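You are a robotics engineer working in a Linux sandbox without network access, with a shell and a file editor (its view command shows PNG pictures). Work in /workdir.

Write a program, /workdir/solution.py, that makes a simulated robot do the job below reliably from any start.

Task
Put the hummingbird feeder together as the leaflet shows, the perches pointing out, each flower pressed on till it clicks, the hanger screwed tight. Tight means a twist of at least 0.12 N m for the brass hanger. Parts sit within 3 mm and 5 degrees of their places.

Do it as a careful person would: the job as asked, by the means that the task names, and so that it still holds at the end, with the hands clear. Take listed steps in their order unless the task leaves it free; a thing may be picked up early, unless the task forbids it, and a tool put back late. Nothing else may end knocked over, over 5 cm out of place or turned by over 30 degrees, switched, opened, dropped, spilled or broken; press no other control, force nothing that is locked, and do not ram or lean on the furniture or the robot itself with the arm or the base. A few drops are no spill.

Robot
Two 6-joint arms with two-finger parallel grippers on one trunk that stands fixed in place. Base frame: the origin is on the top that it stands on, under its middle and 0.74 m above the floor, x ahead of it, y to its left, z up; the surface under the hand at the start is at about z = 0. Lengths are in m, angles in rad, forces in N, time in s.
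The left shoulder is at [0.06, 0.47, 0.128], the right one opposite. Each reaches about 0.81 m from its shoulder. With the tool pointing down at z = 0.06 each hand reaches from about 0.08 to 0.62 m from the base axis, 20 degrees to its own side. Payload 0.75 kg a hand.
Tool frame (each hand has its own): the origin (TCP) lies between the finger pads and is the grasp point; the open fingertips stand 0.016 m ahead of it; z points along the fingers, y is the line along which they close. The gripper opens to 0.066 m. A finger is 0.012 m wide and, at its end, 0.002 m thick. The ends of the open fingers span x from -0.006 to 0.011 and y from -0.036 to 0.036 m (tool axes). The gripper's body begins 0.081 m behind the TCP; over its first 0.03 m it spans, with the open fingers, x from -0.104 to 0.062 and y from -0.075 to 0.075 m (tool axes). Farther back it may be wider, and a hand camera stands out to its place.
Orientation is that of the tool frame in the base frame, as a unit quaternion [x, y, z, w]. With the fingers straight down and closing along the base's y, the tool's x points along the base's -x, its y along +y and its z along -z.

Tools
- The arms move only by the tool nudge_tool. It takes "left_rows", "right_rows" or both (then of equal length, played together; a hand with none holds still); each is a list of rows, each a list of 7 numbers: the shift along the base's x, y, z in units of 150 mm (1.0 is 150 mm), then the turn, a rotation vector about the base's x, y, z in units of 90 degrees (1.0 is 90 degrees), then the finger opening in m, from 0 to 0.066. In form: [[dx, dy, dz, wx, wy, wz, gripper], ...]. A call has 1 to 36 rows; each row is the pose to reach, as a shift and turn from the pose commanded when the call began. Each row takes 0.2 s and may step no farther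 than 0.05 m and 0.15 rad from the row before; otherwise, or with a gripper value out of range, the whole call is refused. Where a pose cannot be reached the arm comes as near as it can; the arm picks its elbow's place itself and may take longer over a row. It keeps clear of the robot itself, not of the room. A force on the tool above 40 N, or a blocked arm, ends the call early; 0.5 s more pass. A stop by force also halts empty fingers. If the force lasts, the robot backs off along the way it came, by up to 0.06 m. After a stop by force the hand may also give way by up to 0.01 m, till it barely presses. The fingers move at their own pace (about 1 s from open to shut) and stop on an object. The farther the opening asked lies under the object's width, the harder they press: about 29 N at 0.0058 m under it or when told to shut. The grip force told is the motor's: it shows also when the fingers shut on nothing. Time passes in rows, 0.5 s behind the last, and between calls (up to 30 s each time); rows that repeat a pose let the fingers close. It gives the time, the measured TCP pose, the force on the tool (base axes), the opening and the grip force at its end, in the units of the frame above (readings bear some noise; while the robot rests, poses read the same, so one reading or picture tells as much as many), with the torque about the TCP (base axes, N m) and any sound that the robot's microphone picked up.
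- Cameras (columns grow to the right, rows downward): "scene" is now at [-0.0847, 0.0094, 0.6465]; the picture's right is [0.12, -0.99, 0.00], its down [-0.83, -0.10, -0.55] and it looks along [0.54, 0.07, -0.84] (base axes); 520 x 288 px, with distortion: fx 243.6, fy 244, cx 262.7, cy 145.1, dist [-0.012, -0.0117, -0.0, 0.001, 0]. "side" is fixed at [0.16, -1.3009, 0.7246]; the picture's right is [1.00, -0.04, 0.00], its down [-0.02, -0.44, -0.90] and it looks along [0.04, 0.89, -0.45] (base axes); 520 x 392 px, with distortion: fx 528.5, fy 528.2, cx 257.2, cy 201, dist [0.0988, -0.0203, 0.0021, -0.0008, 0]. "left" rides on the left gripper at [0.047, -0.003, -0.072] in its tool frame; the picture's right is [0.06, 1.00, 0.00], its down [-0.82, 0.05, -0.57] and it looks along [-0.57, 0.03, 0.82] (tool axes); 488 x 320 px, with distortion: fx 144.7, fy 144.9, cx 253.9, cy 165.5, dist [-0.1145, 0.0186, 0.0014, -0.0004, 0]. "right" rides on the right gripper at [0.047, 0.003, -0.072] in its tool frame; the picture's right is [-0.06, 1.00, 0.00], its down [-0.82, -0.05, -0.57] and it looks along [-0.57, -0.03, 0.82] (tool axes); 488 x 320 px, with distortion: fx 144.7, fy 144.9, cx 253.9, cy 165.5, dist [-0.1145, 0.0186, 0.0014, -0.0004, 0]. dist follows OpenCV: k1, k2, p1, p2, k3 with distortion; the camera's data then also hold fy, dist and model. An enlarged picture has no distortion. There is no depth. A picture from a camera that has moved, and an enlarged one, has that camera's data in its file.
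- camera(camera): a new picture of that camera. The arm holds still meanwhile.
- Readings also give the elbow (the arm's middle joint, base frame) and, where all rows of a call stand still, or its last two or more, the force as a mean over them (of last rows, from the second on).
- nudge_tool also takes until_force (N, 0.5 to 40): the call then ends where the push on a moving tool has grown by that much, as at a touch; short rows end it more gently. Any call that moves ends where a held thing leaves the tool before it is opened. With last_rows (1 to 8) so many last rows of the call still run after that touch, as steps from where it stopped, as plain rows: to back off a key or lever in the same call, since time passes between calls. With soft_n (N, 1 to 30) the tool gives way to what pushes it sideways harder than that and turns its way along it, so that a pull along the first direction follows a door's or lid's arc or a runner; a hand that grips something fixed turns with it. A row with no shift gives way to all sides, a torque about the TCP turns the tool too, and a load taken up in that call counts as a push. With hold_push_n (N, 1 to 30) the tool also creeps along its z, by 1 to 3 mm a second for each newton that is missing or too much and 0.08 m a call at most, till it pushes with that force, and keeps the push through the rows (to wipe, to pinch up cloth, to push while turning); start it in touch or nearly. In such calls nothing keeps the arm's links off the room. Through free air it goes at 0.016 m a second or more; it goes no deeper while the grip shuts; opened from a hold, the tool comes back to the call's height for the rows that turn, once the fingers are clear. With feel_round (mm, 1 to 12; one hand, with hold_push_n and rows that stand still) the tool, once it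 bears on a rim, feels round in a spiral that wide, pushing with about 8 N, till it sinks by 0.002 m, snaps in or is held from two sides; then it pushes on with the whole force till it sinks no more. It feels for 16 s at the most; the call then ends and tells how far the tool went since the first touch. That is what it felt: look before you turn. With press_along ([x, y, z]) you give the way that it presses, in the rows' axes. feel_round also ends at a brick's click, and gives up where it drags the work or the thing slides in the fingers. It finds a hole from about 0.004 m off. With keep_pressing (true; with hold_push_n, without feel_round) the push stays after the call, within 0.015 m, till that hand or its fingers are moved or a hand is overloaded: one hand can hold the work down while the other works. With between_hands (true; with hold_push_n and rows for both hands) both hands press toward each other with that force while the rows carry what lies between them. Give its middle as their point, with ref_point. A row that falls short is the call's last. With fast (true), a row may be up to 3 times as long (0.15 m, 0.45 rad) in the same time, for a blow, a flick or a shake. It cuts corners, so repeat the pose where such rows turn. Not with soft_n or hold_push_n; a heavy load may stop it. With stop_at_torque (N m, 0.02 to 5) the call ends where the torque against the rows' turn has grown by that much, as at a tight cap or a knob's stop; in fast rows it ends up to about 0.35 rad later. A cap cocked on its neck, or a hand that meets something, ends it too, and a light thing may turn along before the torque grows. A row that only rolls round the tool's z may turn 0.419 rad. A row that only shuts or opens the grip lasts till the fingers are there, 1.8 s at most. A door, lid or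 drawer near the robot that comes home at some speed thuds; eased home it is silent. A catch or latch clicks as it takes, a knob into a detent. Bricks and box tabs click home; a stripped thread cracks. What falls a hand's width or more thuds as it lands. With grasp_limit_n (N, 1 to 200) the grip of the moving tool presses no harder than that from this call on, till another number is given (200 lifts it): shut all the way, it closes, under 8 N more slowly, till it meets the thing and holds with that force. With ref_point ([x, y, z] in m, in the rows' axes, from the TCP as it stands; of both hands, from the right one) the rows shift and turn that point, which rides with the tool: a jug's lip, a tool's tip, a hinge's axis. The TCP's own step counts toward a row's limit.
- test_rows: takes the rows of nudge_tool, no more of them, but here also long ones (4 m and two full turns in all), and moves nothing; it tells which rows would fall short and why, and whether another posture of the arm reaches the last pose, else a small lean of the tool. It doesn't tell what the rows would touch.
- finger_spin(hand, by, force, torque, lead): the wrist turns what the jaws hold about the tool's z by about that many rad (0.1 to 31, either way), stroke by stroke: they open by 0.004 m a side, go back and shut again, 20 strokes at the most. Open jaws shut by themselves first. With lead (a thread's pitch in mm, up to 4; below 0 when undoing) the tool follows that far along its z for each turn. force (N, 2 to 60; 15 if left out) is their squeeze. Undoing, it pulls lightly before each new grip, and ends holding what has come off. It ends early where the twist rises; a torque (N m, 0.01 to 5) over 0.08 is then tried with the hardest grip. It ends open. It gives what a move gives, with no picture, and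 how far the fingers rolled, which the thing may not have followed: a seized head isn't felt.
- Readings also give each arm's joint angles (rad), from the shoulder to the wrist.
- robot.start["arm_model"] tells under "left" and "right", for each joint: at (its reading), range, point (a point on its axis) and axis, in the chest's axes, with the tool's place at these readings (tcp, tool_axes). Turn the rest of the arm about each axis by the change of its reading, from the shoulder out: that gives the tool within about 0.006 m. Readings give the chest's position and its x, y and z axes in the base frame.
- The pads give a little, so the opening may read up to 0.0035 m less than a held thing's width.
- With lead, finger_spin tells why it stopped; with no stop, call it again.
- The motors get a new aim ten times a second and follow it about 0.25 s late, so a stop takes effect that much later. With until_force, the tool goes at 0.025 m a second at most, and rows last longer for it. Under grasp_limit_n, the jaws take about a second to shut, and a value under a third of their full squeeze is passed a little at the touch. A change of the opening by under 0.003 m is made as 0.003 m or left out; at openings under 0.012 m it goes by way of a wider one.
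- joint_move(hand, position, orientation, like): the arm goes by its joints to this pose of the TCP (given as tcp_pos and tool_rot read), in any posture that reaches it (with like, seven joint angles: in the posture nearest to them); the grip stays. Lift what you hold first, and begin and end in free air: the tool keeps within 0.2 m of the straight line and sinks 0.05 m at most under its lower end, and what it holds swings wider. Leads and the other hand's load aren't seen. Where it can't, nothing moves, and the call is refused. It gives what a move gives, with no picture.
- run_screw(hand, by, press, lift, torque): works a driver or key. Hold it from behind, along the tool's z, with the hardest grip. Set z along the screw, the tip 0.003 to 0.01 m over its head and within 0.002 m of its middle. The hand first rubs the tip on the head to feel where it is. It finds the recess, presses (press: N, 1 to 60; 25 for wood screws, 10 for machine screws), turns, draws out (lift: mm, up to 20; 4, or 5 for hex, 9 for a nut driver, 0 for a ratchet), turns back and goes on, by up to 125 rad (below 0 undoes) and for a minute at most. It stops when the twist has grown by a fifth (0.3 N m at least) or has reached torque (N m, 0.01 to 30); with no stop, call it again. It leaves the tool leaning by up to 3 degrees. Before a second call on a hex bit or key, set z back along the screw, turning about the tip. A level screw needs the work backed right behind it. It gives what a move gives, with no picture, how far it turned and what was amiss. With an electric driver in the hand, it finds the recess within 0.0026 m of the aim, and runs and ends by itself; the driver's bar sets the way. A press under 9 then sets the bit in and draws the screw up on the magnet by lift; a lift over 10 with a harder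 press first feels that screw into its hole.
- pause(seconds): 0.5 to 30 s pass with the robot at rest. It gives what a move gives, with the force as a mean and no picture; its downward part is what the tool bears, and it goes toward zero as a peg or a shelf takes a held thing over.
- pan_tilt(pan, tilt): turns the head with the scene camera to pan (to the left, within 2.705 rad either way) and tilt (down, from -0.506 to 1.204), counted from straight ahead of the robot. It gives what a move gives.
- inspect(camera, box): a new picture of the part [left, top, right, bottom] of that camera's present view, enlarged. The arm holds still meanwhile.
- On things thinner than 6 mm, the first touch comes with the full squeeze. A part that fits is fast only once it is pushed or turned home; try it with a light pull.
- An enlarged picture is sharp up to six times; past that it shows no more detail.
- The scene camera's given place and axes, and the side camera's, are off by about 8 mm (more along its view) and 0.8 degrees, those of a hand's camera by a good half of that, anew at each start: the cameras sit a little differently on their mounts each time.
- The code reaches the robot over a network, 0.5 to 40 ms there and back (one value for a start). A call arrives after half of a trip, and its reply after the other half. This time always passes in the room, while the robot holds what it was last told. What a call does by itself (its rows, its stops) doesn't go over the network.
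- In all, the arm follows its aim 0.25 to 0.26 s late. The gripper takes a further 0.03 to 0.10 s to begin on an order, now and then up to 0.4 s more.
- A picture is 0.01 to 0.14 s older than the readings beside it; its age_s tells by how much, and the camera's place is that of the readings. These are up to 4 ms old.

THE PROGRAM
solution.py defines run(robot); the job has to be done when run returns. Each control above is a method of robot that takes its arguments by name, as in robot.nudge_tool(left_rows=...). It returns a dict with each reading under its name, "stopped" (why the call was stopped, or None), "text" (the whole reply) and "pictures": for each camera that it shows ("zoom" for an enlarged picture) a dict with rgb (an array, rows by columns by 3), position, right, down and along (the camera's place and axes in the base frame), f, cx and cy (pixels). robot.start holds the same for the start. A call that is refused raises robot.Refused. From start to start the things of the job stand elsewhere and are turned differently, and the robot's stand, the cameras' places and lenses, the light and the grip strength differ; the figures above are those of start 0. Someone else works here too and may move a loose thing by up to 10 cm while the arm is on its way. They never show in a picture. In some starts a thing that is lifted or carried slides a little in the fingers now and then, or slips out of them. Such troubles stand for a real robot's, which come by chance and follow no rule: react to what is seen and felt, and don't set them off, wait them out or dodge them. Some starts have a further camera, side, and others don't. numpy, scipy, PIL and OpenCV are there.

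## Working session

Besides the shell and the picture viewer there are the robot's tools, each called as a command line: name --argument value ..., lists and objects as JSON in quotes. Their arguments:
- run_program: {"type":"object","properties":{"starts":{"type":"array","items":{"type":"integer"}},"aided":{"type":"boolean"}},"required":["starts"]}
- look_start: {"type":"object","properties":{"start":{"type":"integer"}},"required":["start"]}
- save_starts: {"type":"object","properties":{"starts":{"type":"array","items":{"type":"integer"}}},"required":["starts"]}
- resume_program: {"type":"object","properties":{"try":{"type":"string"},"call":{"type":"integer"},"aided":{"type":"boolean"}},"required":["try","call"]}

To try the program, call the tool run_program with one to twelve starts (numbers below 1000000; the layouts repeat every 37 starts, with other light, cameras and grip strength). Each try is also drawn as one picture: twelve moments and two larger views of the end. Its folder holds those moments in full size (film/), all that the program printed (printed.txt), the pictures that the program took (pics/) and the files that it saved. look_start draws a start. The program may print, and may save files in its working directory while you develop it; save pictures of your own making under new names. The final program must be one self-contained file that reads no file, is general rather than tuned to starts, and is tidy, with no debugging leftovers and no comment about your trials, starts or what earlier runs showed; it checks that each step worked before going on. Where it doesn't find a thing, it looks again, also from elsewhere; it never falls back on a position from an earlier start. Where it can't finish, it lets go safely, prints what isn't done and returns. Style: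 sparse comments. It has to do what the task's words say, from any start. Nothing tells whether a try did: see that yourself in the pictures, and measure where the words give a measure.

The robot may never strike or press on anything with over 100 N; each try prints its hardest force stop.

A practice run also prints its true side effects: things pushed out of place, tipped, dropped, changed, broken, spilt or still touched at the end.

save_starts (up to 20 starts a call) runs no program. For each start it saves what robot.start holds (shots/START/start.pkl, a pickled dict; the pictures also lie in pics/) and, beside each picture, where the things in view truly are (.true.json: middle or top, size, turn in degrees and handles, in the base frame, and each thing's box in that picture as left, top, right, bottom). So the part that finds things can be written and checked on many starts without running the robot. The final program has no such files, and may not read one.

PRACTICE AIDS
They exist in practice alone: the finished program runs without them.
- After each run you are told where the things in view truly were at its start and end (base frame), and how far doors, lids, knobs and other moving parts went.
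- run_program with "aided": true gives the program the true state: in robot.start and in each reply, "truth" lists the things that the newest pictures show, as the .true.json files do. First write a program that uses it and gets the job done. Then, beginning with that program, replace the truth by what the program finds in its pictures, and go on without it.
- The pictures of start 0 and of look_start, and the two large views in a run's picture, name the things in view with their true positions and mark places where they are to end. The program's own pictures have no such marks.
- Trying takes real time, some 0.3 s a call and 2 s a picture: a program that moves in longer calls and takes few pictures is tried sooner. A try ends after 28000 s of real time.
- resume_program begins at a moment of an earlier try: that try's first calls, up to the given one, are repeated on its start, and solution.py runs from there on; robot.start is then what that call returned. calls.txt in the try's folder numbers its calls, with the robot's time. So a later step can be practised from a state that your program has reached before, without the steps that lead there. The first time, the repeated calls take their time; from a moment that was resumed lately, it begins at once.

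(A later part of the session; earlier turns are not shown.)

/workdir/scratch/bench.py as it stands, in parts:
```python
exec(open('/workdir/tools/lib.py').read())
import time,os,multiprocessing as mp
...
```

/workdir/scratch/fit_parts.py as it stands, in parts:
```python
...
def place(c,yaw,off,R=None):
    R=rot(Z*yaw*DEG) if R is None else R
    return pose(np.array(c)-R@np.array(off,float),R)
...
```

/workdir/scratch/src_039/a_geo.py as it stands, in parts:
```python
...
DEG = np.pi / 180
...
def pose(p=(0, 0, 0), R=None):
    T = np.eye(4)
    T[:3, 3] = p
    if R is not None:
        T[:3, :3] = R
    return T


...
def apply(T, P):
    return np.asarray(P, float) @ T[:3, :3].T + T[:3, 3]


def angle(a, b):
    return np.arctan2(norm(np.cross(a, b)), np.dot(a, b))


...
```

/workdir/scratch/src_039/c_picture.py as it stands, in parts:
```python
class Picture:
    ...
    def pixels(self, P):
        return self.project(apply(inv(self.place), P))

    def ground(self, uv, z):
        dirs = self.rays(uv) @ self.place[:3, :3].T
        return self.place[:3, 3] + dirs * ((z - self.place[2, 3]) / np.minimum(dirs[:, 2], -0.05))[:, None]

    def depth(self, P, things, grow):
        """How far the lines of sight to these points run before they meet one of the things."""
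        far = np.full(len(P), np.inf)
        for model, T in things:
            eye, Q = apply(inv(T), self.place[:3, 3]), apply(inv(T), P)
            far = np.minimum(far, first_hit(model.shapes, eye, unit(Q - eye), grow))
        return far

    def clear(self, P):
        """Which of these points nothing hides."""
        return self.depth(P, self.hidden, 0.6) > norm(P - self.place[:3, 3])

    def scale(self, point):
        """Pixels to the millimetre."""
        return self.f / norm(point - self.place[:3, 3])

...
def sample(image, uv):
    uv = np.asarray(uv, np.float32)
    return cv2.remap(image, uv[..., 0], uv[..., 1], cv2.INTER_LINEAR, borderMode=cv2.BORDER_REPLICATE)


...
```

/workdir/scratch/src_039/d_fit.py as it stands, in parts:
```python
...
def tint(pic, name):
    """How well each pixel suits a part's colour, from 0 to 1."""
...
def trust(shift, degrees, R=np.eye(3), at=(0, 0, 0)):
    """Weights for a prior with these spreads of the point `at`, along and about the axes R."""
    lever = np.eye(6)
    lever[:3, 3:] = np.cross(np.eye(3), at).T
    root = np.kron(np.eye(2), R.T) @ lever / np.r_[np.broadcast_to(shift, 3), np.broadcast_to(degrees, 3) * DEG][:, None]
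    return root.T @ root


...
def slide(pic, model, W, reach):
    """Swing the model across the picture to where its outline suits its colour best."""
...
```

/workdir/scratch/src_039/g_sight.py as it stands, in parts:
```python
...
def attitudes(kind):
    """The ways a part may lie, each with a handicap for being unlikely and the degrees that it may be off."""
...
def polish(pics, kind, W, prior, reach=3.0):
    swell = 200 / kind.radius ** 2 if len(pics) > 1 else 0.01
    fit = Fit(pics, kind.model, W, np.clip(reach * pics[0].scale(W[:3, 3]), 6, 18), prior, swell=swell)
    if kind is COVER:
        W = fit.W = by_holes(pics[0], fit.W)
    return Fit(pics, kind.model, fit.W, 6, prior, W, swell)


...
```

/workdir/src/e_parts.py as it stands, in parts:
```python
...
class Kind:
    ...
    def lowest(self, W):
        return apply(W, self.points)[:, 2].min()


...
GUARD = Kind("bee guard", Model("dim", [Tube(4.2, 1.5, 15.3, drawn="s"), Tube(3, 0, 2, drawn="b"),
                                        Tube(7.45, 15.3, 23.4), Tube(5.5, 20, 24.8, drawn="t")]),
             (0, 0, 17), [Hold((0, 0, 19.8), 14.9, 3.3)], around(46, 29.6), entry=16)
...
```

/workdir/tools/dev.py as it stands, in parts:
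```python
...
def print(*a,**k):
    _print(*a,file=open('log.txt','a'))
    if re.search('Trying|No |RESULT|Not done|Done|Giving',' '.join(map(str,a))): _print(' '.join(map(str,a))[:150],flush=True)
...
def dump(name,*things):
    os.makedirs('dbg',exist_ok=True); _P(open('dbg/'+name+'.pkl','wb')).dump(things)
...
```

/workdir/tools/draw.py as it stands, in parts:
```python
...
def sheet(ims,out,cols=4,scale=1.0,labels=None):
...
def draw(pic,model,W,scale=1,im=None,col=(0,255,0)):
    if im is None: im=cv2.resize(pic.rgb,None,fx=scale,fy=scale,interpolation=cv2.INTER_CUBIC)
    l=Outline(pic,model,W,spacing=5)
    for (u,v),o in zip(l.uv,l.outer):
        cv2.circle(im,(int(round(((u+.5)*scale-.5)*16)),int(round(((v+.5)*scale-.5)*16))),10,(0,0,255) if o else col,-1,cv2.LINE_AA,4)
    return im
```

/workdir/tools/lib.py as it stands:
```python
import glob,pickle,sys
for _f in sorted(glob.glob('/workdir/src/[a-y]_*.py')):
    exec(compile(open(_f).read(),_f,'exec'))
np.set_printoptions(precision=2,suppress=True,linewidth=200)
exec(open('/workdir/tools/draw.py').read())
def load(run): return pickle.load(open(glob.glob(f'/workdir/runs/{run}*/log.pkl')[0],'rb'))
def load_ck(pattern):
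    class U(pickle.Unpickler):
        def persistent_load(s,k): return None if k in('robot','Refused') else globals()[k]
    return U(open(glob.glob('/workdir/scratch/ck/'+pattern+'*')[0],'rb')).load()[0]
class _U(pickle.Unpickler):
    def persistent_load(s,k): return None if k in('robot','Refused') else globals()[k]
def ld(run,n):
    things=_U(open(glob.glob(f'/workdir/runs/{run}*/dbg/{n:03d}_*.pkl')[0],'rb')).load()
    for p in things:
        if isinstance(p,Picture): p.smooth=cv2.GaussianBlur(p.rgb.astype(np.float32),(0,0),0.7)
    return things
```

View /workdir/scratch/a.png

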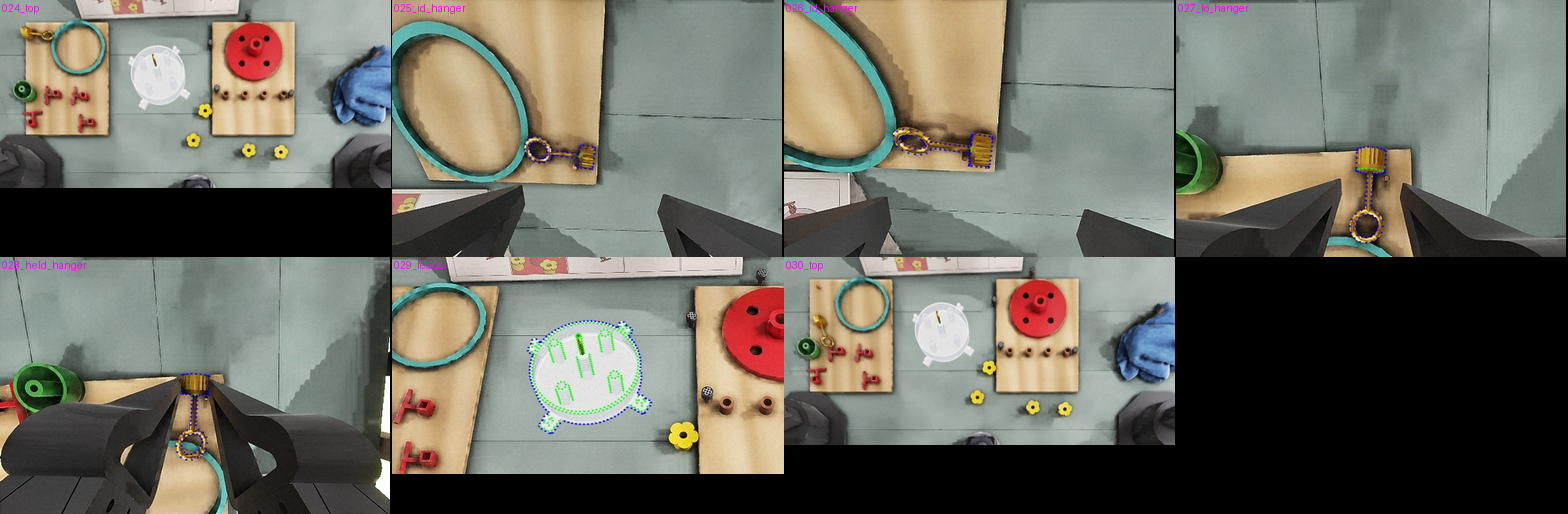

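```bash
cd /workdir && sed -n '/\[ 704 /,/CHECKPOINT flower/p' runs/040_start17/log.txt | grep -vE "survey|vantage|feeder #" | cut -c1-220; sed -n '/\[ 549 /,/\[ 642 /p' runs/040_start17/log.txt | grep -vE "survey|vantage|feeder #" | cut -c1-160; cat src/c_picture.py src/d_fit.py
```

```text
[ 704   847] identify flower #156 #157 score 0.89/0.82 share 1.00 [ 145.  -339.1   10.9] tilt 77@-177 yaw 110 TRUE [ 135. -341.   14.] [-0.005, 0.032] 77
[ 711   852]   grasp right lying width 22.8 pitch 84 tilt 20 side 187 skew [0. 0. 0.] tests 57
[ 714   857]   follow flower #158 score 0.77/0.62 share 1.00 [-0.5 -1.5  0.5  0.  -0.3 -0.6]
[ 719   863]   picked gap 21.6 force 28.3
[ 720   863]   held #159 score 0.81/0.64 share 0.90 hold moved [0.  0.1 0.7] [-1.6  0.4  0.5]
[ 728   873]   set down [ 382.1 -398.5   12.9] tilt 80@-160 yaw 117
[ 732   877] identify flower #160 #161 score 0.91/0.64 share 1.00 [ 380.8 -395.1   10.8] tilt 77@-162 yaw -90 TRUE [ 372. -399.   14.] [-0.005, 0.032] 77
[ 732   877]   grasp right lay width 35.4 pitch 48 tilt 31 side 194 skew [0. 0. 0.] tests 58
[ 734   880]   follow flower #162 score 0.93/0.62 share 1.00 [-0.3 -0.4  0.6 -0.2  0.   0.2]
[ 741   888]   picked gap 31.6 force 27.6
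[ 743   892]   held #163 score 0.83/0.65 share 0.83 hold moved [-3.   0.1  0.1] [-0.   0.7  0.1]
[ 752   900]   lower [ 2.5 -1.2 25.1] [ 2.7  0.1 23.4] [-0.9 -1.7 19. ] [ 0.1 -0.3 18.5] [-0.2 -0.5 18.8] ![-0.4 -0.7 15.3]F1 ![-0.2  0.1 14.2]F2
[ 755   904]   seat ![ 0.5  1.  10.1]F2 ![-0.3 -0.   4.1]F2 ![-0.5 -0.   1.6]F2
[ 761   915]   follow flower #166 score 0.98/0.89 share 1.00 [-1.5  0.2  2.3  1.6  4.2 -0.1]
[ 765   925]    >> nudge_tool heard: snap
[ 765   925]    press 8 [286.8  39.8  74.4] [-1.9  3.3 13.3]
[ 768   928]   pressed True
[ 768   928]   confirm flower True real 1170
[ 770   935] CHECKPOINT flower call 770 t 934.7
[ 549   664] identify flower #125 #126 score 0.95/0.75 share 1.00 [ 166.9 -135.    12. ] tilt 77@121 yaw -166 TRUE [ 161. -127.   14.] [-0.011, 0.039] 77
[ 551   666]   grasp right lay width 35.4 pitch 24 tilt 53 side 121 skew [0. 0. 0.] tests 26
[ 555   673]   follow flower #127 score 0.93/0.45 share 1.00 [-0.1 -1.   2.2 -0.7  0.4 -0.5]
[ 561   679]   picked gap 32.9 force 27.9
[ 564   683]   held #128 score 0.87/0.41 share 0.88 hold moved [-1.3  0.1  0.3] [ 2.7  0.7 -0.6]
[ 574   699]    >> nudge_tool the right tool went since the first touch: [-0.0002, -0.0031, -0.0144]
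[ 574   699]    >> nudge_tool stopped in row 4 (right hand): it sank and bears again, or is held from two sides; the commanded pose is now the measured one
[ 575   699]   lower [ 1.9 -0.8 22.5] [ 0.  -1.4 19.6] [-0.2 -0.6 21.6] [-0.3  0.5 21.3] [ 0.8  0.5 23. ] ![ 0.7  2.2 18.6]F8 ![-0.4  4.  18. ]F8 FELT[-0.6  0.7
[ 578   702]    >> nudge_tool heard: snap
[ 578   702]   seat ![-0.4  1.2  3.7]F2 ![-0.6  1.4  2.8]F11 ![-0.  -0.2  1.7]F13
[ 583   708]   follow flower #131 score 0.98/0.85 share 1.00 [-0.5  0.1  1.5  1.6  2.5  0.5]
[ 583   708]   confirm flower True real 900
[ 590   717] identify flower #132 #133 NONE
[ 594   719] identify flower #134 #135 NONE
[ 600   728] identify flower #136 #137 score 1.00/0.79 share 1.00 [ 134.8 -244.3   -0.1] tilt 1@-14 yaw 54 TRUE [ 135. -246.   11.] [0.0, 0.022] 0
[ 600   728]   grasp right lay width 35.4 pitch 0 tilt 1 side 216 skew [0. 0. 0.] tests 33
[ 602   732]   follow flower #138 score 0.96/0.54 share 1.00 [-0.3 -0.1  1.6 -0.5 -0.3 -0.1]
[ 607   738]   picked gap 31.6 force 27.8
[ 609   742]   held #139 score 0.92/0.57 share 0.87 hold moved [0.1 0.1 0.3] [-0.4  0.3  0.1]
[ 617   750]   lower [-0.1 -1.  21.9] [-0.5 -1.  19.7] [-0.1 -0.5 20.8] [ 0.1 -0.1 21.1] ![-0.1  0.7 17.2]F3 ![ 0.1  1.5 14.8]F2
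[ 621   755]    >> nudge_tool heard: snap
[ 622   756]   seat ![-0.2  1.6 10.1]F2 ![-1.2  1.2  5.2]F3 ![-1.2  1.2  3. ]F7 ![-1.6  0.9  2.1]F14 ![-1.7  0.9  2. ]F17
[ 627   760]   follow flower #142 score 0.99/0.94 share 1.00 [ 1.9 -0.8  1.8 -1.7 -4.5  0. ]
[ 627   760]   confirm flower True real 978
[ 634   770] identify flower #143 #144 NONE
[ 634   770] no guess flower [254.9 318.4] #145
[ 642   780] identify flower #146 #147 score 0.91/0.86 share 1.00 [ 144.4 -339.    11.7] tilt 76@-176 yaw 112 TRUE [ 134. -341.   14.] [-0.005, 0.032] 77
class Picture:
    """One picture with its lens. `place` is the camera's pose; `hidden` lists models in the way, with their poses."""

    def __init__(self, data):
        self.rgb = np.asarray(data["rgb"])
        self.height, self.width = self.rgb.shape[:2]
        self.f = float(data["f"])
        self.K = np.array([[self.f, 0, data["cx"]], [0, data.get("fy", self.f), data["cy"]], [0, 0, 1]], float)
        self.dist = np.array(data.get("dist", np.zeros(5)), float)
        self.place = pose(np.array(data["position"]) * 1000, frame(data["along"], data["right"]))
        self.smooth = cv2.GaussianBlur(self.rgb.astype(np.float32), (0, 0), 0.7)
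        self.tints, self.hidden = {}, []

    def project(self, P):
        P = np.atleast_2d(P)
        z = np.maximum(P[:, 2], 0.35 * np.hypot(P[:, 0], P[:, 1]) + 1e-6)
        x, y = P[:, 0] / z, P[:, 1] / z
        if self.dist.any():
            k1, k2, p1, p2, k3 = self.dist
            r = x * x + y * y
            x, y = x * k + 2 * p1 * x * y + p2 * (r + 2 * x * x), y * k + 2 * p2 * x * y + p1 * (r + 2 * y * y)
        return np.column_stack([x * self.K[0, 0] + self.K[0, 2], y * self.K[1, 1] + self.K[1, 2]])

    def rays(self, uv):
        uv = np.asarray(uv, float).reshape(-1, 1, 2)
        xy = cv2.undistortPointsIter(uv, self.K, self.dist, None, None, (cv2.TERM_CRITERIA_COUNT, 30, 0))[:, 0]
        return unit(np.column_stack([xy, np.ones(len(xy))]))

    def pixels(self, P):
        return self.project(apply(inv(self.place), P))

    def ground(self, uv, z):
        dirs = self.rays(uv) @ self.place[:3, :3].T
        return self.place[:3, 3] + dirs * ((z - self.place[2, 3]) / np.minimum(dirs[:, 2], -0.05))[:, None]

    def depth(self, P, things, grow):
        """How far the lines of sight to these points run before they meet one of the things."""
        far = np.full(len(P), np.inf)
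        for model, T in things:
            eye, Q = apply(inv(T), self.place[:3, 3]), apply(inv(T), P)
            far = np.minimum(far, first_hit(model.shapes, eye, unit(Q - eye), grow))
        return far

    def clear(self, P):
        """Which of these points nothing hides."""
        return self.depth(P, self.hidden, 0.6) > norm(P - self.place[:3, 3])

    def scale(self, point):
        """Pixels to the millimetre."""
        return self.f / norm(point - self.place[:3, 3])

    def behind(self, *things):
        """The same picture with more things in the way."""
        pic = copy.copy(self)
        pic.hidden = self.hidden + list(things)
        return pic

    def shows(self, uv, border=0):
        return ((uv >= border) & (uv <= np.array([self.width, self.height]) - 1 - border)).all(1)


def sample(image, uv):
    uv = np.asarray(uv, np.float32)
    return cv2.remap(image, uv[..., 0], uv[..., 1], cv2.INTER_LINEAR, borderMode=cv2.BORDER_REPLICATE)


def enlarged(robot, camera, lens, uv):
    size = np.array([lens.width, lens.height])
    low, high = np.clip(uv.min(0), 0, size), np.clip(uv.max(0), 0, size)
    half = size / 2 * np.clip(((high - low) / size).max(), 1 / 6, 1)
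    middle = np.clip((low + high) / 2, half, size - half)
    reply = robot.inspect(camera=camera, box=[int(round(v)) for v in (*(middle - half), *(middle + half))])
    return Picture(reply["pictures"]["zoom"])


def ball(centre, radius):
    return centre + radius * unit([(x, y, z) for x in (-1, 0, 1) for y in (-1, 0, 1) for z in (-1, 0, 1)])
def ramp(v, lo, hi):
    return np.clip((v - lo) / (hi - lo), 0, 1)


def tint(pic, name):
    """How well each pixel suits a part's colour, from 0 to 1."""
    if name not in pic.tints:
        h, s, v = np.moveaxis(cv2.cvtColor(pic.smooth / 255, cv2.COLOR_RGB2HSV), 2, 0)

        def hue(mid, full, none):
            return ramp(np.abs(wrap(h - mid, 360)), none, full)

        if name == "red":
            out = hue(-8, 15, 23) * ramp(s, 0.15, 0.35) * ramp(v, 0.05, 0.12)
        elif name == "yellow":
            out = hue(52, 12, 20) * ramp(s, 0.42, 0.62) * ramp(v, 0.1, 0.25)
        elif name == "brass":
            out = hue(45, 14, 24) * ramp(s, 0.48, 0.68) * ramp(v, 0.08, 0.2)
        elif name == "gilt":
            out = hue(45, 16, 30) * (ramp(s, 0.35, 0.7) / 2 + ramp(pic.smooth[..., 1] - pic.smooth[..., 2], 20, 130) * 1.3)
        elif name == "green":
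            out = hue(112, 30, 45) * ramp(s, 0.25, 0.42)
        elif name == "teal":
            out = hue(174, 14, 26) * ramp(s, 0.25, 0.45) * ramp(v, 0.1, 0.25)
        elif name == "blue":
            out = hue(212, 14, 22) * ramp(s, 0.28, 0.42)
        elif name == "brown":
            out = hue(19, 5, 9) * ramp(s, 0.3, 0.42)
        elif name == "wood":
            out = hue(38, 16, 26) * ramp(s, 0.14, 0.22)
        elif name == "dark":
            out = ramp(v, 0.5, 0.2) * ramp(s * v, 0.16, 0.08)
        elif name == "dim":
            r, g, b = np.moveaxis(pic.smooth + 25, 2, 0)
            out = 1.2 * (1 - v) + 5 * np.minimum((np.minimum(r, b) * 3 + np.maximum(r, b)) / (4 * g), 1.05)
        elif name == "slate":
            r, g, b = np.moveaxis(pic.smooth + 25, 2, 0)
            out = ramp((r + b) / (2 * g), 0.96, 0.99) * ramp(np.abs(r - b) / g, 0.26, 0.14) * ramp(g, 200, 160)
        else:
            out = ramp(pic.smooth.min(2) / 255, 0.3, 1.0) * 2.5
        pic.tints[name] = out.astype(np.float32)
    return pic.tints[name]


class Outline:
    """The edges that a picture should show of a model at the pose W."""

    def __init__(self, pic, model, W, spacing=4.0):
        self.pic, T = pic, inv(pic.place) @ W
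        eye = inv(T)[:3, 3]
        pixel = norm(eye) / pic.f
        P, D, side, owner = model.edges(eye, spacing * pixel, 1.5 * pixel)
        Q, D = apply(T, P), D @ T[:3, :3].T
        uv = pic.project(Q)
        keep = pic.shows(uv, 3) & (Q[:, 2] > 15) & pic.clear(apply(W, P))
        self.share = (keep & (side != 0)).sum() / max(1, (side != 0).sum())
        P, Q, D, uv, side = P[keep], Q[keep], D[keep], uv[keep], side[keep]
        self.P, self.uv, self.outer, self.colours = P, uv, side != 0, np.array(model.colours)[owner[keep]]
        self.tangent = unit(pic.project(Q + 0.05 * D) - uv)
        away = pic.project(Q + 0.05 * unit(np.cross(D, Q)) * np.where(side < 0, -1, 1)[:, None]) - uv
        self.normal = self.tangent[:, ::-1] * [1, -1]
        self.normal *= np.sign((self.normal * away).sum(1))[:, None]

    def search(self, reach):
        """Find the places and strengths of the best steps in the picture across each edge point."""
        s = np.arange(-reach - 3, reach + 4)
        grid = self.uv[:, None] + s[None, :, None] * self.normal[:, None]
        line = sum(sample(self.pic.smooth, grid + k * self.tangent[:, None]) for k in (-1.3, 0, 1.3)) / 3
        step = norm(line[:, 2:] - line[:, :-2])
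        a, b, c = step[:, 1:-3], step[:, 2:-2], step[:, 3:-1]
        strength = np.where((b >= a) & (b > c), b * b / (b * b + 14.0 ** 2), 0)
        place = s[3:-3] + 0.5 * (a - c) / np.minimum(a - 2 * b + c, -1e-6) * (strength > 0)
        own = np.zeros(grid.shape[:2])
        for colour in set(self.colours):
            own[self.colours == colour] = sample(tint(self.pic, colour), grid[self.colours == colour])
        drop = ramp(own[:, 1:-5] - own[:, 5:-1], -0.02, 0.2)
        strength = strength * np.where(self.outer[:, None], 0.08 + drop, 0.6)
        best = np.argsort(-strength, 1)[:, :6]
        self.steps, self.strength = np.take_along_axis(place, best, 1), np.take_along_axis(strength, best, 1)

    def pull(self, W, blur, swell):
        """Normal equations for a shift and turn of the model in its own axes. The outline may be `swell` pixels too wide."""
        T = inv(self.pic.place) @ W
        Q = apply(T, self.P)
        uv = self.pic.project(Q)
        G = np.column_stack([((self.pic.project(Q + 0.01 * a) - uv) * self.normal).sum(1) for a in T[:3, :3].T]) * 100
        spread = uv - uv.mean(0)
        J = np.column_stack([G, np.cross(self.P, G), (spread * self.normal).sum(1) / norm(spread).mean()])
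        off = self.steps - ((uv - self.uv) * self.normal).sum(1)[:, None]
        self.met = np.minimum(1, (self.strength * np.exp(-0.5 * (off / 1.2) ** 2)).max(1) / 0.5)
        share = self.strength * np.exp(-0.5 * (off / blur) ** 2)
        total = share.sum(1) + 1e-9
        weight = total / (total + 0.15) * np.minimum(1, total + 0.3) * min(1, 80 / len(total)) / (0.5 * blur) ** 2
        H, g = J.T @ (J * weight[:, None]), J.T @ (weight * (share * off).sum(1) / total)
        tie = H[:6, 6] / (H[6, 6] + swell ** -2)
        return H[:6, :6] - np.outer(tie, H[6, :6]), g[:6] - tie * g[6]


def nudged(T, d):
    """T shifted and turned by d, in its own axes."""
    return T @ pose(d[:3], rot(d[3:]))


def difference(A, B):
    """The nudge from A to B."""
    off = inv(A) @ B
    return np.r_[off[:3, 3], rotvec(off)]


def trust(shift, degrees, R=np.eye(3), at=(0, 0, 0)):
    """Weights for a prior with these spreads of the point `at`, along and about the axes R."""
    lever = np.eye(6)
    lever[:3, 3:] = np.cross(np.eye(3), at).T
    root = np.kron(np.eye(2), R.T) @ lever / np.r_[np.broadcast_to(shift, 3), np.broadcast_to(degrees, 3) * DEG][:, None]
    return root.T @ root


class Fit:
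    """A model's edges pulled onto those of some pictures. `score` is the share of its outline that was met.

    The prior holds the weights of six deviations from `expected`, the first guess if there is none.
    The cameras of all pictures but the first may be a little off their places."""

    def __init__(self, pics, model, W, reach, prior, expected=None, swell=0.01):
        expected = W if expected is None else expected
        self.pics, self.model = pics, model
        self.W, self.score, self.inner, self.share = W, 0.0, 0.0, 0.0
        drift = np.zeros(3 + 3 * len(pics))
        moves = np.tile(np.eye(6, len(drift)), (len(pics), 1, 1))
        for k in range(1, len(pics)):
            moves[k, :3, 3 + 3 * k:6 + 3 * k] = np.eye(3)
        damping = np.diag(np.r_[[0.02] * 3, [30] * 3, np.full(len(drift) - 6, 1.5)])
        for span, blurs in ((reach, np.geomspace(reach / 2, 2, 6)), (5, (2, 1.5, 1.2, 1, 1)), (3, (1, 0.8, 0.8))):
            lines = [(Outline(pic, model, nudged(W, S @ drift)), S) for pic, S in zip(pics, moves)]
            lines = [(line, S) for line, S in lines if line.outer.sum() >= 8]
            if not lines:
                return
            for line, _ in lines:
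                line.search(int(span))
            for blur in blurs:
                A = damping + moves[0].T @ prior @ moves[0]
                b = moves[0].T @ prior @ difference(W, expected) - damping @ drift
                for line, S in lines:
                    H, g = line.pull(nudged(W, S @ drift), blur, swell)
                    A, b = A + S.T @ H @ S, b + S.T @ g
                step = np.linalg.solve(A, b)
                W, drift[6:] = nudged(W, step[:6]), drift[6:] + step[6:]
        lines = [line for line, _ in lines]
        self.W, self.weights, self.share = W, H, max(line.share for line in lines)
        self.score = np.mean([line.met[line.outer].mean() for line in lines])
        self.inner = np.mean([line.met[~line.outer].sum() / max(8, (~line.outer).sum()) for line in lines])


def slide(pic, model, W, reach):
    """Swing the model across the picture to where its outline suits its colour best."""
    line = Outline(pic, model, W, spacing=6.0)
    if line.outer.sum() < 8:
        return W, 0.0
    stride = max(1.5, reach / 14)
    s = np.arange(-14, 15) * stride
    shifts, score = np.stack(np.meshgrid(s, s), -1).reshape(-1, 1, 2), 0
    for colour in set(line.colours[line.outer]):
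        own = cv2.GaussianBlur(tint(pic, colour), (0, 0), stride * 0.7)
        mine = line.outer & (line.colours == colour)
        uv, out = line.uv[mine] + shifts, 1.5 * stride * line.normal[mine]
        score += np.clip(sample(own, uv - out) - sample(own, uv + out), -0.2, 0.6).sum(1) / 0.6 / line.outer.sum()
    best = np.argmax(score * (1 - 0.1 * (norm(shifts[:, 0]) / reach) ** 2))
    a, b = pic.rays(line.uv.mean(0) + [(0, 0), shifts[best, 0]]) @ pic.place[:3, :3].T
    eye, middle = pic.place[:3, 3], apply(W, line.P.mean(0))
    return pose((align(a, b) - np.eye(3)) @ (middle - eye)) @ W, score[best]
```

```bash
cd /workdir && cat tools/draw.py; cat scratch/bench.py; cat > scratch/t2.py <<'E'
exec(open('/workdir/tools/lib.py').read())
ims=[]
for n in (140,192):
    pic,kind,at,floors=ld('040_start18',n); print(at,floors)
    uv=pic.pixels(at)[0].astype(int); 
    sl=np.s_[max(0,uv[1]-50):uv[1]+50,max(0,uv[0]-50):uv[0]+50]
    row=[pic.rgb[sl],(tint(pic,'slate')[sl]*255).astype(np.uint8)[...,None].repeat(3,2),np.clip((tint(pic,'dim')[sl]-4.8)*160,0,255).astype(np.uint8)[...,None].repeat(3,2)]
    trials=[]; uv=pic.pixels(at)
    for floor,(R,handicap,spread) in itertools.product(floors,attitudes(kind)):
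        mark=kind.mark; height = (R @ mark)[2] - kind.lowest(pose(R=R)) + floor
        W, score = slide(pic, kind.model, pose(pic.ground(uv, height)[0] - R @ mark, R), 11 * pic.scale(at))
        trials.append((score - handicap + 0.15 * (spread < 6), handicap, spread, W))
    for score,h,s,W in sorted(trials,key=lambda t:-t[0])[:14]:
        fit=polish([pic],kind,W,trust(10,[s,s,12],at=kind.mark))
        print('%.2f'%score,h,W[:3,3],W[:3,2],'->%.2f %.2f %.2f'%(fit.score,fit.inner,fit.share),fit.W[:3,2])
        if len(row)<6: im=pic.rgb.copy(); draw(pic,kind.model,fit.W,1,im); row.append(im[sl])
    ims.append(np.hstack([cv2.resize(r,(260,260)) for r in row]))
Image.fromarray(np.vstack(ims)).save('scratch/a.png')
E
python3 scratch/t2.py
```

```text
from PIL import Image
def sheet(ims,out,cols=4,scale=1.0,labels=None):
    ims=[cv2.resize(np.ascontiguousarray(i),None,fx=scale,fy=scale,interpolation=cv2.INTER_CUBIC if scale>1 else cv2.INTER_AREA) for i in ims]
    w=max(i.shape[1] for i in ims);h=max(i.shape[0] for i in ims)
    M=np.zeros((h*((len(ims)+cols-1)//cols),w*cols,3),np.uint8)
    for k,i in enumerate(ims):
        y,x=(k//cols)*h,(k%cols)*w
        M[y:y+i.shape[0],x:x+i.shape[1]]=i
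        cv2.putText(M,str(labels[k] if labels else k),(x+2,y+12),cv2.FONT_HERSHEY_SIMPLEX,0.45,(255,0,255),1)
    Image.fromarray(M).save(out)
def draw(pic,model,W,scale=1,im=None,col=(0,255,0)):
    if im is None: im=cv2.resize(pic.rgb,None,fx=scale,fy=scale,interpolation=cv2.INTER_CUBIC)
    l=Outline(pic,model,W,spacing=5)
    for (u,v),o in zip(l.uv,l.outer):
        cv2.circle(im,(int(round(((u+.5)*scale-.5)*16)),int(round(((v+.5)*scale-.5)*16))),10,(0,0,255) if o else col,-1,cv2.LINE_AA,4)
    return im
exec(open('/workdir/tools/lib.py').read())
import time,os,multiprocessing as mp
cv2.setNumThreads(1)
CEN={'perch':(13.5,0,8),'bee guard':(0,0,12.5),'flower':(0,0,11),'ant moat':(0,0,12.5),'hanger':(0,0,30)}
def one(f):
    run=f.split('/')[3]; n=int(os.path.basename(f)[:3]); pic,other,kind,at,t,basin=ld(run+'/',n) if 0 else _U(open(f,'rb')).load()
    if sys.argv[1] not in kind.name and sys.argv[1]!='all': return
    for p in (pic,other): p.smooth=cv2.GaussianBlur(p.rgb.astype(np.float32),(0,0),0.7)
    t0=time.process_time(); reach=kind.radius+45
    spots=TopView([pic],at-reach-20,at+reach+20).spots(kind)
    fit=None
    if spots:
        spot=sorted(spots[:3],key=lambda s:norm(s-at))[0]
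        g=guesses(pic,kind,spot,(5,)); fit=identify([pic,other],kind,g) if g else None
    dt=time.process_time()-t0
    if fit is None: s='NONE'; bad=True; d=None
    else:
        tilt=angle(fit.W[:3,2],Z)/DEG; d=apply(fit.W,CEN[kind.name])-np.array(t['centre'])*1000 if t else np.zeros(3)
        dtilt=tilt-t['tilt'] if t else 0
        bad=norm(d[:2])>11 or abs(d[2])>4.5 or abs(dtilt)>5 or fit.score<0.78
        s='score %.2f/%.2f d %s dtilt %.0f tilt %.0f low %.1f'%(fit.score,fit.inner,d,dtilt,tilt,kind.lowest(fit.W))
    ims=[draw(p,kind.model,fit.W) if fit else p.rgb for p in (pic,other)]
    return run[4:],n,kind.name,bad,s,dt,ims,d,(t or {}).get('tilt'),fit and fit.score
fs=sorted(glob.glob('/workdir/runs/025_*/dbg/*_data.pkl'))
with mp.Pool(2) as P: R=[r for r in P.map(one,fs,1) if r]
ims=[];lab=[]
for r in R:
    if r[3] or (len(sys.argv)>2): print(*r[:3],r[4],'true tilt',r[8],'%.1fs'%r[5]); ims+=r[6]; lab+=['%s %d'%r[:2]]*2
for k in CEN:
    D=np.array([r[7] for r in R if r[2]==k and not r[3]])
    if len(D): print(k,len(D),'/',sum(r[2]==k for r in R),'mean',D.mean(0),'sd',D.std(0),'time %.1f'%np.mean([r[5] for r in R if r[2]==k]),'score %.2f'%np.mean([r[9] for r in R if r[2]==k and not r[3]]))
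if ims: sheet(ims[:24],'/workdir/scratch/a.png',6,0.6,lab)
[273.74 -72.26  15.  ] (5,)
0.51 0.05 [270.68 -77.4   27.89] [ 0.  0. -1.] ->0.52 0.46 1.00 [ 0.02  0.16 -0.99]
0.51 0.0 [275.02 -71.08   6.25] [0. 0. 1.] ->0.42 0.28 1.00 [-0.01  0.04  1.  ]
0.38 0.03 [285.52 -65.37   7.91] [-0.79 -0.57  0.21] ->0.56 0.55 1.00 [-0.83 -0.5   0.25]
0.38 0.03 [270.1  -58.91   7.48] [-0.   -0.98  0.21] ->0.43 0.45 1.00 [ 0.08 -0.99  0.08]
0.38 0.03 [268.09 -83.4   10.24] [0.57 0.79 0.21] ->0.56 0.26 1.00 [0.48 0.88 0.02]
0.38 0.1 [281.08 -61.52  20.89] [-0.   -0.93 -0.37] ->0.46 0.36 1.00 [-0.06 -0.91 -0.41]
0.36 0.1 [285.42 -67.65  19.44] [-0.8  -0.46 -0.37] ->0.48 0.42 1.00 [-0.89 -0.37 -0.26]
0.35 0.03 [262.06 -64.8   10.27] [ 0.93 -0.3   0.21] ->0.34 0.50 1.00 [ 0.89 -0.43  0.14]
0.35 0.03 [286.2  -81.63   7.32] [-0.93  0.3   0.21] ->0.38 0.40 1.00 [-0.96  0.24  0.17]
0.33 0.03 [284.68 -59.93   9.23] [-0.3  -0.93  0.21] ->0.49 0.37 1.00 [-0.37 -0.91  0.19]
0.33 0.03 [272.44 -84.79  10.44] [0.3  0.93 0.21] ->0.45 0.29 1.00 [0.31 0.88 0.37]
0.33 0.03 [278.81 -84.02   9.89] [-0.3   0.93  0.21] ->0.51 0.57 1.00 [-0.45  0.89  0.09]
0.32 0.03 [281.84 -61.69   7.91] [-0.57 -0.79  0.21] ->0.53 0.28 1.00 [-0.4  -0.87  0.3 ]
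0.32 0.12 [276.96 -72.95   5.04] [-0.5  -0.29  0.82] ->0.61 0.38 1.00 [-0.78 -0.44  0.44]
[274.74 -71.76  15.  ] (5,)
0.57 0.0 [269.23 -77.97   4.22] [0. 0. 1.] ->0.51 0.49 1.00 [ 0.03 -0.02  1.  ]
0.50 0.05 [277.49 -76.5   29.67] [ 0.  0. -1.] ->0.39 0.25 1.00 [ 0.06  0.04 -1.  ]
0.36 0.03 [270.63 -59.38   8.4 ] [-0.   -0.98  0.21] ->0.47 0.37 1.00 [ 0.09 -0.96 -0.25]
0.35 0.1 [269.93 -60.06  19.91] [-0.   -0.93 -0.37] ->0.47 0.43 1.00 [ 0.12 -0.94 -0.33]
0.33 0.03 [273.92 -83.32   9.92] [0.3  0.93 0.21] ->0.45 0.15 1.00 [ 0.37  0.93 -0.06]
0.33 0.03 [285.16 -59.41   9.32] [-0.3  -0.93  0.21] ->0.51 0.30 1.00 [-0.33 -0.94  0.03]
0.32 0.03 [280.34 -83.41  10.17] [0.   0.98 0.21] ->0.45 0.30 1.00 [0.02 0.99 0.13]
0.29 0.03 [287.36 -61.75   9.06] [-0.57 -0.79  0.21] ->0.48 0.15 1.00 [-0.54 -0.79  0.29]
0.29 0.03 [255.71 -82.33   8.41] [0.93 0.3  0.21] ->0.37 0.27 1.00 [0.9  0.22 0.36]
0.29 0.1 [271.48 -83.14  21.31] [ 0.46  0.8  -0.37] ->0.54 0.39 1.00 [ 0.39  0.76 -0.53]
0.29 0.12 [280.74 -77.64   6.06] [-0.57  0.    0.82] ->0.50 0.30 1.00 [-0.8  -0.05  0.6 ]
0.28 0.03 [268.2  -59.7    8.64] [ 0.3  -0.93  0.21] ->0.40 0.36 1.00 [ 0.31 -0.89  0.34]
0.28 0.03 [277.73 -83.14   9.34] [-0.3   0.93  0.21] ->0.53 0.33 1.00 [-0.11  0.98  0.16]
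0.28 0.03 [287.42 -64.72   8.76] [-0.79 -0.57  0.21] ->0.52 0.44 1.00 [-0.76 -0.57  0.32]
```

View /workdir/scratch/a.png

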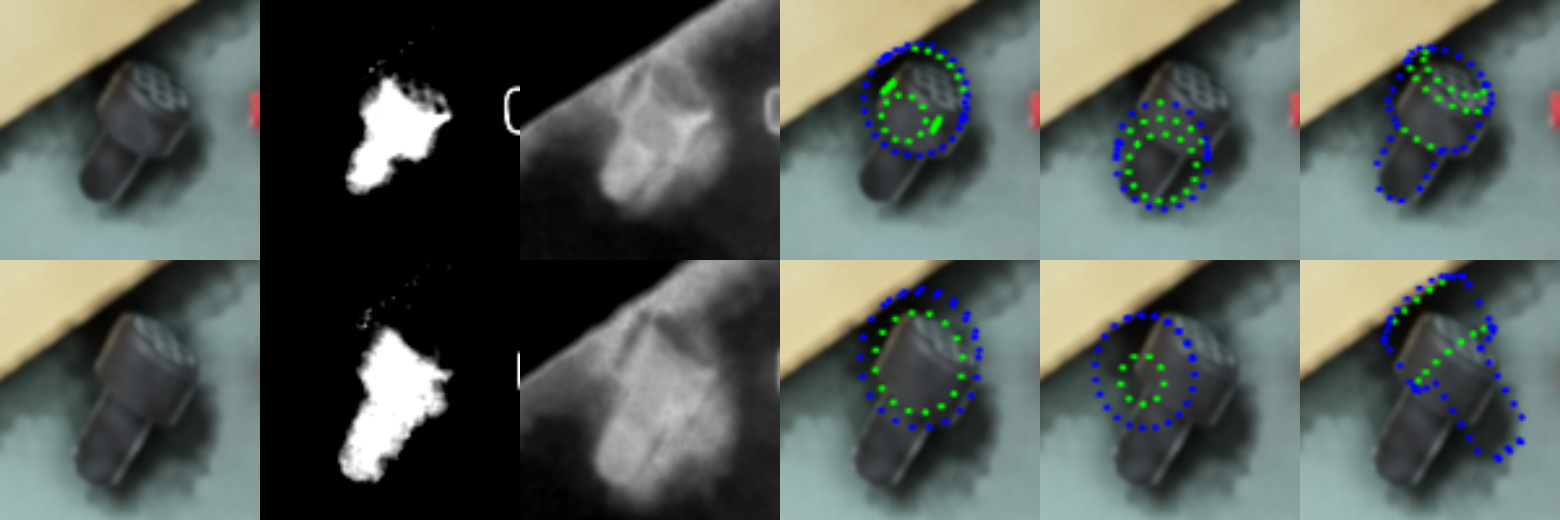

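```bash
cd /workdir && nproc && for r in 036 037 038 039 040; do echo $r $(ls runs/${r}_*/dbg/*_id.pkl 2>/dev/null | wc -l) $(ls runs/${r}_*/dbg/*_no.pkl 2>/dev/null| wc -l); done; grep -h "identify bee guard" runs/03[6-9]*/log.txt runs/040*/log.txt | awk '{print $8,$9,$10}' | sed 's/#[0-9]* //' | cut -c1-10 | sort | uniq -c; grep -E "identify bee guard.*tilt [3-9][0-9]@|identify bee guard.*tilt 1[0-9][0-9]@" runs/03[6-9]*/log.txt runs/040*/log.txt | cut -c1-200; cat tools/sub.py; sed -n 1,234p src/a_geo.py | grep -n "^def \|^class \|    def "
```

```text
2
036 76 2
037 9 2
038 81 14
039 228 90
040 200 45
     28 NONE 
      1 score 0.72
      1 score 0.78
      1 score 0.81
      1 score 0.83
      3 score 0.86
      4 score 0.87
      3 score 0.88
      5 score 0.89
      1 score 0.90
      4 score 0.91
      4 score 0.92
      8 score 0.93
      4 score 0.94
      3 score 0.95
      3 score 0.96
     13 score 0.97
     14 score 0.98
      9 score 0.99
     16 score 1.00
runs/038_start5/log.txt:[ 407   512] identify bee guard #104 #105 score 0.94/0.73 share 1.00 [ 294.1 -149.3   14.7] tilt 77@-83 yaw -50 TRUE [ 291. -161.   17.] [0.004, 0.03] 78
runs/039_start10/log.txt:[ 486   618] identify bee guard #117 #118 score 0.89/0.62 share 1.00 [348.6 -85.8   6.2] tilt 78@92 yaw 102 TRUE [345. -81.   7.] [-0.003, 0.017] 78
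runs/039_start10/log.txt:[ 507   651] identify bee guard #121 #122 score 0.97/0.72 share 1.00 [ 362.  -219.5   15.4] tilt 76@-155 yaw 161 TRUE [ 346. -231.   17.] [0.005, 0.028] 77
runs/039_start11/log.txt:[ 458   587] identify bee guard #111 #112 score 0.98/0.62 share 1.00 [ 334.1 -111.6   26.2] tilt 179@-48 yaw -172 TRUE [ 336. -108.   13.] [0.0, 0.025] 180
runs/039_start11/log.txt:[ 481   628] identify bee guard #115 #116 score 0.97/0.58 share 1.00 [ 370.2 -256.9   15. ] tilt 78@176 yaw 131 TRUE [ 363. -252.   16.] [0.005, 0.028] 78
runs/039_start15/log.txt:[ 432   569] identify bee guard #117 #118 score 0.89/0.75 share 1.00 [ 363.3 -312.3   13.8] tilt 80@95 yaw 142 TRUE [ 359. -296.   16.] [0.003, 0.029] 78
runs/040_start17/log.txt:[ 342   402] identify bee guard #83 #84 score 0.81/0.74 share 1.00 [ 296.3 -437.9    2.7] tilt 79@104 yaw 89 TRUE [ 294. -428.    6.] [-0.005, 0.018] 78
runs/040_start17/log.txt:[ 421   513] identify bee guard #99 #100 score 0.78/0.78 share 1.00 [ 282.2 -113.8    3.3] tilt 77@-126 yaw -104 TRUE [ 275. -124.    6.] [-0.005, 0.018] 78
runs/040_start19/log.txt:[ 391   473] identify bee guard #102 #103 score 0.94/0.58 share 1.00 [ 243.9 -242.5   14.7] tilt 78@91 yaw 58 TRUE [ 241. -225.   17.] [0.006, 0.027] 78
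def sub(p,a,b):
    p='/workdir/'+p if '/' in p else __import__('glob').glob('/workdir/src/'+p+'_*.py')[0]
    s=open(p).read(); assert s.count(a)==1,(p,a,s.count(a)); open(p,'w').write(s.replace(a,b))
def swap(p,name,new,indent='    '):
    import re,glob
    p=glob.glob('/workdir/src/'+p+'_*.py')[0]; s=open(p).read()
    if indent: m=re.search(r'    def %s\(self.*?(?=\n    def |\n    # |\n    @|\n\n\S|\Z)'%name,s,re.S)
    else: m=re.search(r'^def %s\(.*?(?=\n\n\S|\Z)'%name,s,re.S|re.M)
    assert m,name
    open(p,'w').write(s[:m.start()]+new.lstrip('\n')+s[m.end():])
17:def norm(v):
21:def unit(v):
26:def rot(w):
30:def rotvec(R):
34:def pose(p=(0, 0, 0), R=None):
42:def turn(w):
46:def inv(T):
50:def apply(T, P):
54:def angle(a, b):
58:def align(a, b):
63:def heading(a):
67:def bearing(v):
71:def flat(v):
75:def raised(T, by):
79:def swung(T, w, about):
84:def wrap(a, period=2 * np.pi):
88:def frame(z, x):
94:def along(a, b, step):
99:class Tube:
102:    def __init__(self, outer, z0, z1, inner=0.0, at=(0, 0, 0), R=None, solid=True, drawn="tbs"):
108:    def moved(self, T):
112:    def hit(self, eye, dirs, grow=0.0):
118:        def span(r):
131:    def distance(self, P):
138:    def edges(self, eye, step):
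155:class Block:
158:    def __init__(self, corners, solid=True, lines=None):
168:    def moved(self, T):
171:    def hit(self, eye, dirs, grow=0.0):
178:    def distance(self, P):
181:    def edges(self, eye, step):
185:def box(xs, ys, zs, T=np.eye(4), **options):
189:def first_hit(shapes, eye, dirs, grow=0.0):
200:class Model:
203:    def __init__(self, colour, shapes):
206:    def plus(self, other, T=np.eye(4)):
211:    def distance(self, P):
215:    def points(self):
221:    def edges(self, eye, step, gap):
```

```bash
cd /workdir && cp -r src scratch/src_040 && cat > scratch/t3.py <<'E'
exec(open('/workdir/tools/lib.py').read())
import multiprocessing as mp,os
cv2.setNumThreads(1)
def overlap(pic, kind, W):
    s = np.linspace(-1, 1, 41) * (kind.radius + 3)
    P = apply(W, kind.mark) + np.stack(np.meshgrid(s, s), -1).reshape(-1, 2) @ pic.place[:3, :2].T
    P = P[pic.clear(P)]
    inside, own = np.isfinite(pic.depth(P, [(kind.model, W)], 0)), sample(tint(pic, kind.colour), pic.pixels(P)[None])[0]
    return (own * inside).sum() / max(1, np.maximum(own, inside).sum())
def one(f):
    things=_U(open(f,'rb')).load()
    if f.endswith('_id.pkl'): p0,p1,kind,(at,floors),t=things; pics=[p0,p1]
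    else: p0,kind,at,floors=things; pics=[p0]; t=None
    if kind is not GUARD: return
    for p in pics: p.smooth=cv2.GaussianBlur(p.rgb.astype(np.float32),(0,0),0.7)
    pic=p0; trials=[]; uv=pic.pixels(at)
    for floor,(R,handicap,spread) in itertools.product(floors,attitudes(kind)):
        mark=kind.mark; height = (R @ mark)[2] - kind.lowest(pose(R=R)) + floor
        W, score = slide(pic, kind.model, pose(pic.ground(uv, height)[0] - R @ mark, R), 11 * pic.scale(at))
        trials.append((score - handicap + 0.15 * (spread < 6), handicap, spread, W, overlap(pic,kind,W)))
    out=[];tried=[]
    for score,h,s,W,o in sorted(trials,key=lambda t:-t[0]-t[4]):
        if len(tried)==10: break
        if sum(angle(W[:3, 2], V[:3, 2]) < 0.4 for V in tried) < 3:
            tried.append(W); fit=polish([pic],kind,W,trust(10,[s,s,12],at=kind.mark))
            out.append((fit.score,fit.inner,overlap(pic,kind,fit.W),h,fit.W))
    b=max(out,key=lambda o:o[0]+.4*o[1]+o[2]-o[3]); uv=pic.pixels(apply(b[4],kind.mark))[0].astype(int)
    im=np.pad(draw(pic,kind.model,b[4]),((50,50),(50,50),(0,0)))[np.clip(uv[1],0,320):,np.clip(uv[0],0,488):][:100,:100]
    return f.split('/')[3][1:]+' '+os.path.basename(f)[:6],b[:3],angle(b[4][:3,2],Z)/DEG,(t or {}).get('tilt'),im
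fs=sorted(f for r in('036','037','038','039','040') for s in('id','no') for f in glob.glob(f'/workdir/runs/{r}_*/dbg/*_{s}.pkl') if glob.glob(f[:-6]+'*beeguard.jpg'))
with mp.Pool(2) as P: R=[r for r in P.map(one,fs,1) if r]
R.sort(key=lambda r:-r[1][0]-r[1][2])
pickle.dump(R,open('scratch/t3.pkl','wb'))
for k,r in enumerate(R):
    if k>60 and k<135: print(k,r[0],np.array(r[1]),round(r[2]),r[3])
sheet([r[4] for r in R[60:150]],'scratch/a.png',13,1.2,list(range(60,150)))
E
time python3 scratch/t3.py
```

```text
61 40_start46 102_id [0.95 0.84 0.59] 10 0
62 39_start9 122_id [0.94 0.97 0.59] 1 0
63 40_start19 110_id [0.98 0.91 0.55] 1 0
64 38_start5 098_id [0.99 0.91 0.54] 16 0
65 39_start13 108_id [0.89 0.92 0.64] 1 0
66 39_start11 091_id [0.92 0.9  0.6 ] 10 0
67 38_start5 084_id [1.   0.93 0.52] 1 0
68 40_start18 134_id [0.86 0.81 0.66] 2 0
69 36_start2 110_id [0.99 0.96 0.52] 1 None
70 38_start7 095_id [1.   0.87 0.51] 1 0
71 36_start5 169_id [0.98 0.92 0.53] 1 None
72 36_start2 099_id [0.93 0.8  0.58] 2 None
73 38_start7 088_id [0.9  0.78 0.6 ] 3 0
74 39_start11 098_id [0.99 0.89 0.51] 1 0
75 36_start5 176_id [0.97 0.95 0.52] 1 None
76 36_start5 155_id [0.98 0.95 0.51] 1 None
77 40_start18 127_id [0.98 0.79 0.5 ] 2 0
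78 36_start5 148_id [0.98 0.93 0.49] 1 None
79 39_start12 121_id [0.86 0.74 0.62] 23 0
80 36_start5 162_id [0.99 0.94 0.48] 1 None
81 36_start2 124_id [1.   0.9  0.47] 1 None
82 36_start5 132_id [1.   0.86 0.47] 1 None
83 40_start18 144_id [0.96 0.85 0.5 ] 13 0
84 36_start4 114_id [0.86 0.75 0.59] 20 None
85 38_start7 102_id [0.96 0.84 0.49] 32 0
86 40_start19 089_id [0.84 0.9  0.59] 3 0
87 39_start14 108_id [0.97 0.96 0.44] 1 0
88 39_start14 101_id [0.98 0.96 0.42] 1 0
89 39_start14 087_id [0.99 0.98 0.41] 1 0
90 38_start5 091_id [0.84 0.93 0.52] 3 0
91 40_start49 098_id [0.74 0.88 0.61] 6 0
92 40_start18 192_no [0.65 0.64 0.7 ] 82 None
93 39_start14 094_id [0.89 0.96 0.44] 1 0
94 38_start8 079_id [1.   0.89 0.32] 1 0
95 38_start8 100_id [0.98 0.93 0.33] 0 0
96 38_start8 093_id [0.96 0.87 0.31] 1 0
97 38_start8 086_id [0.97 0.9  0.3 ] 1 0
98 40_start17 100_id [0.63 0.68 0.62] 70 78
99 40_start18 140_no [0.55 0.63 0.51] 71 None
100 40_start18 165_id [0.48 0.47 0.5 ] 76 None
101 39_start13 153_id [0.7  0.17 0.18] 13 None
102 40_start18 157_id [0.62 0.36 0.2 ] 5 None
103 40_start18 178_id [0.62 0.28 0.21] 7 None
104 40_start18 180_id [0.7  0.25 0.1 ] 2 None
105 40_start18 153_id [0.62 0.45 0.16] 3 None
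106 39_start13 157_id [0.7  0.46 0.09] 74 None
107 39_start13 123_id [0.59 0.29 0.19] 4 None
108 39_start13 134_id [0.69 0.45 0.08] 5 None
109 40_start18 174_id [0.64 0.35 0.12] 176 None
110 39_start13 141_id [0.72 0.53 0.04] 10 None
111 40_start18 206_no [0.52 0.01 0.24] 1 None
112 40_start18 171_id [0.67 0.41 0.09] 176 None
113 39_start13 159_id [0.57 0.65 0.17] 60 None
114 40_start18 142_id [0.6  0.31 0.14] 37 None
115 40_start18 189_id [0.69 0.2  0.06] 58 None
116 40_start18 155_id [0.59 0.48 0.14] 7 None
117 40_start18 196_id [0.69 0.17 0.04] 3 None
118 40_start19 096_id [0.65 0.34 0.08] 5 None
119 39_start13 139_id [0.69 0.5  0.04] 10 None
120 40_start18 169_no [0.48 0.09 0.25] 84 None
121 39_start13 131_id [0.65 0.49 0.05] 1 None
122 39_start13 136_id [0.57 0.37 0.12] 179 None
123 39_start13 148_id [0.61 0.56 0.09] 68 None
124 40_start18 176_id [0.48 0.4  0.21] 69 None
125 40_start18 194_id [0.59 0.34 0.09] 5 None
126 40_start18 166_no [0.47 0.39 0.2 ] 73 None
127 40_start18 190_no [0.48 0.54 0.17] 86 None
128 40_start18 167_no [0.5  0.23 0.15] 90 None
129 40_start18 158_no [0.57 0.37 0.08] 4 None
130 39_start13 146_no [0.53 0.31 0.13] 3 None
131 39_start13 155_id [0.61 0.37 0.04] 2 None
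132 40_start18 172_no [0.57 0.45 0.07] 174 None
133 40_start18 159_no [0.5  0.3  0.15] 2 None
134 39_start13 121_no [0.53 0.32 0.11] 85 None
real	0m42.008s
user	1m10.485s
sys	0m0.788s
```

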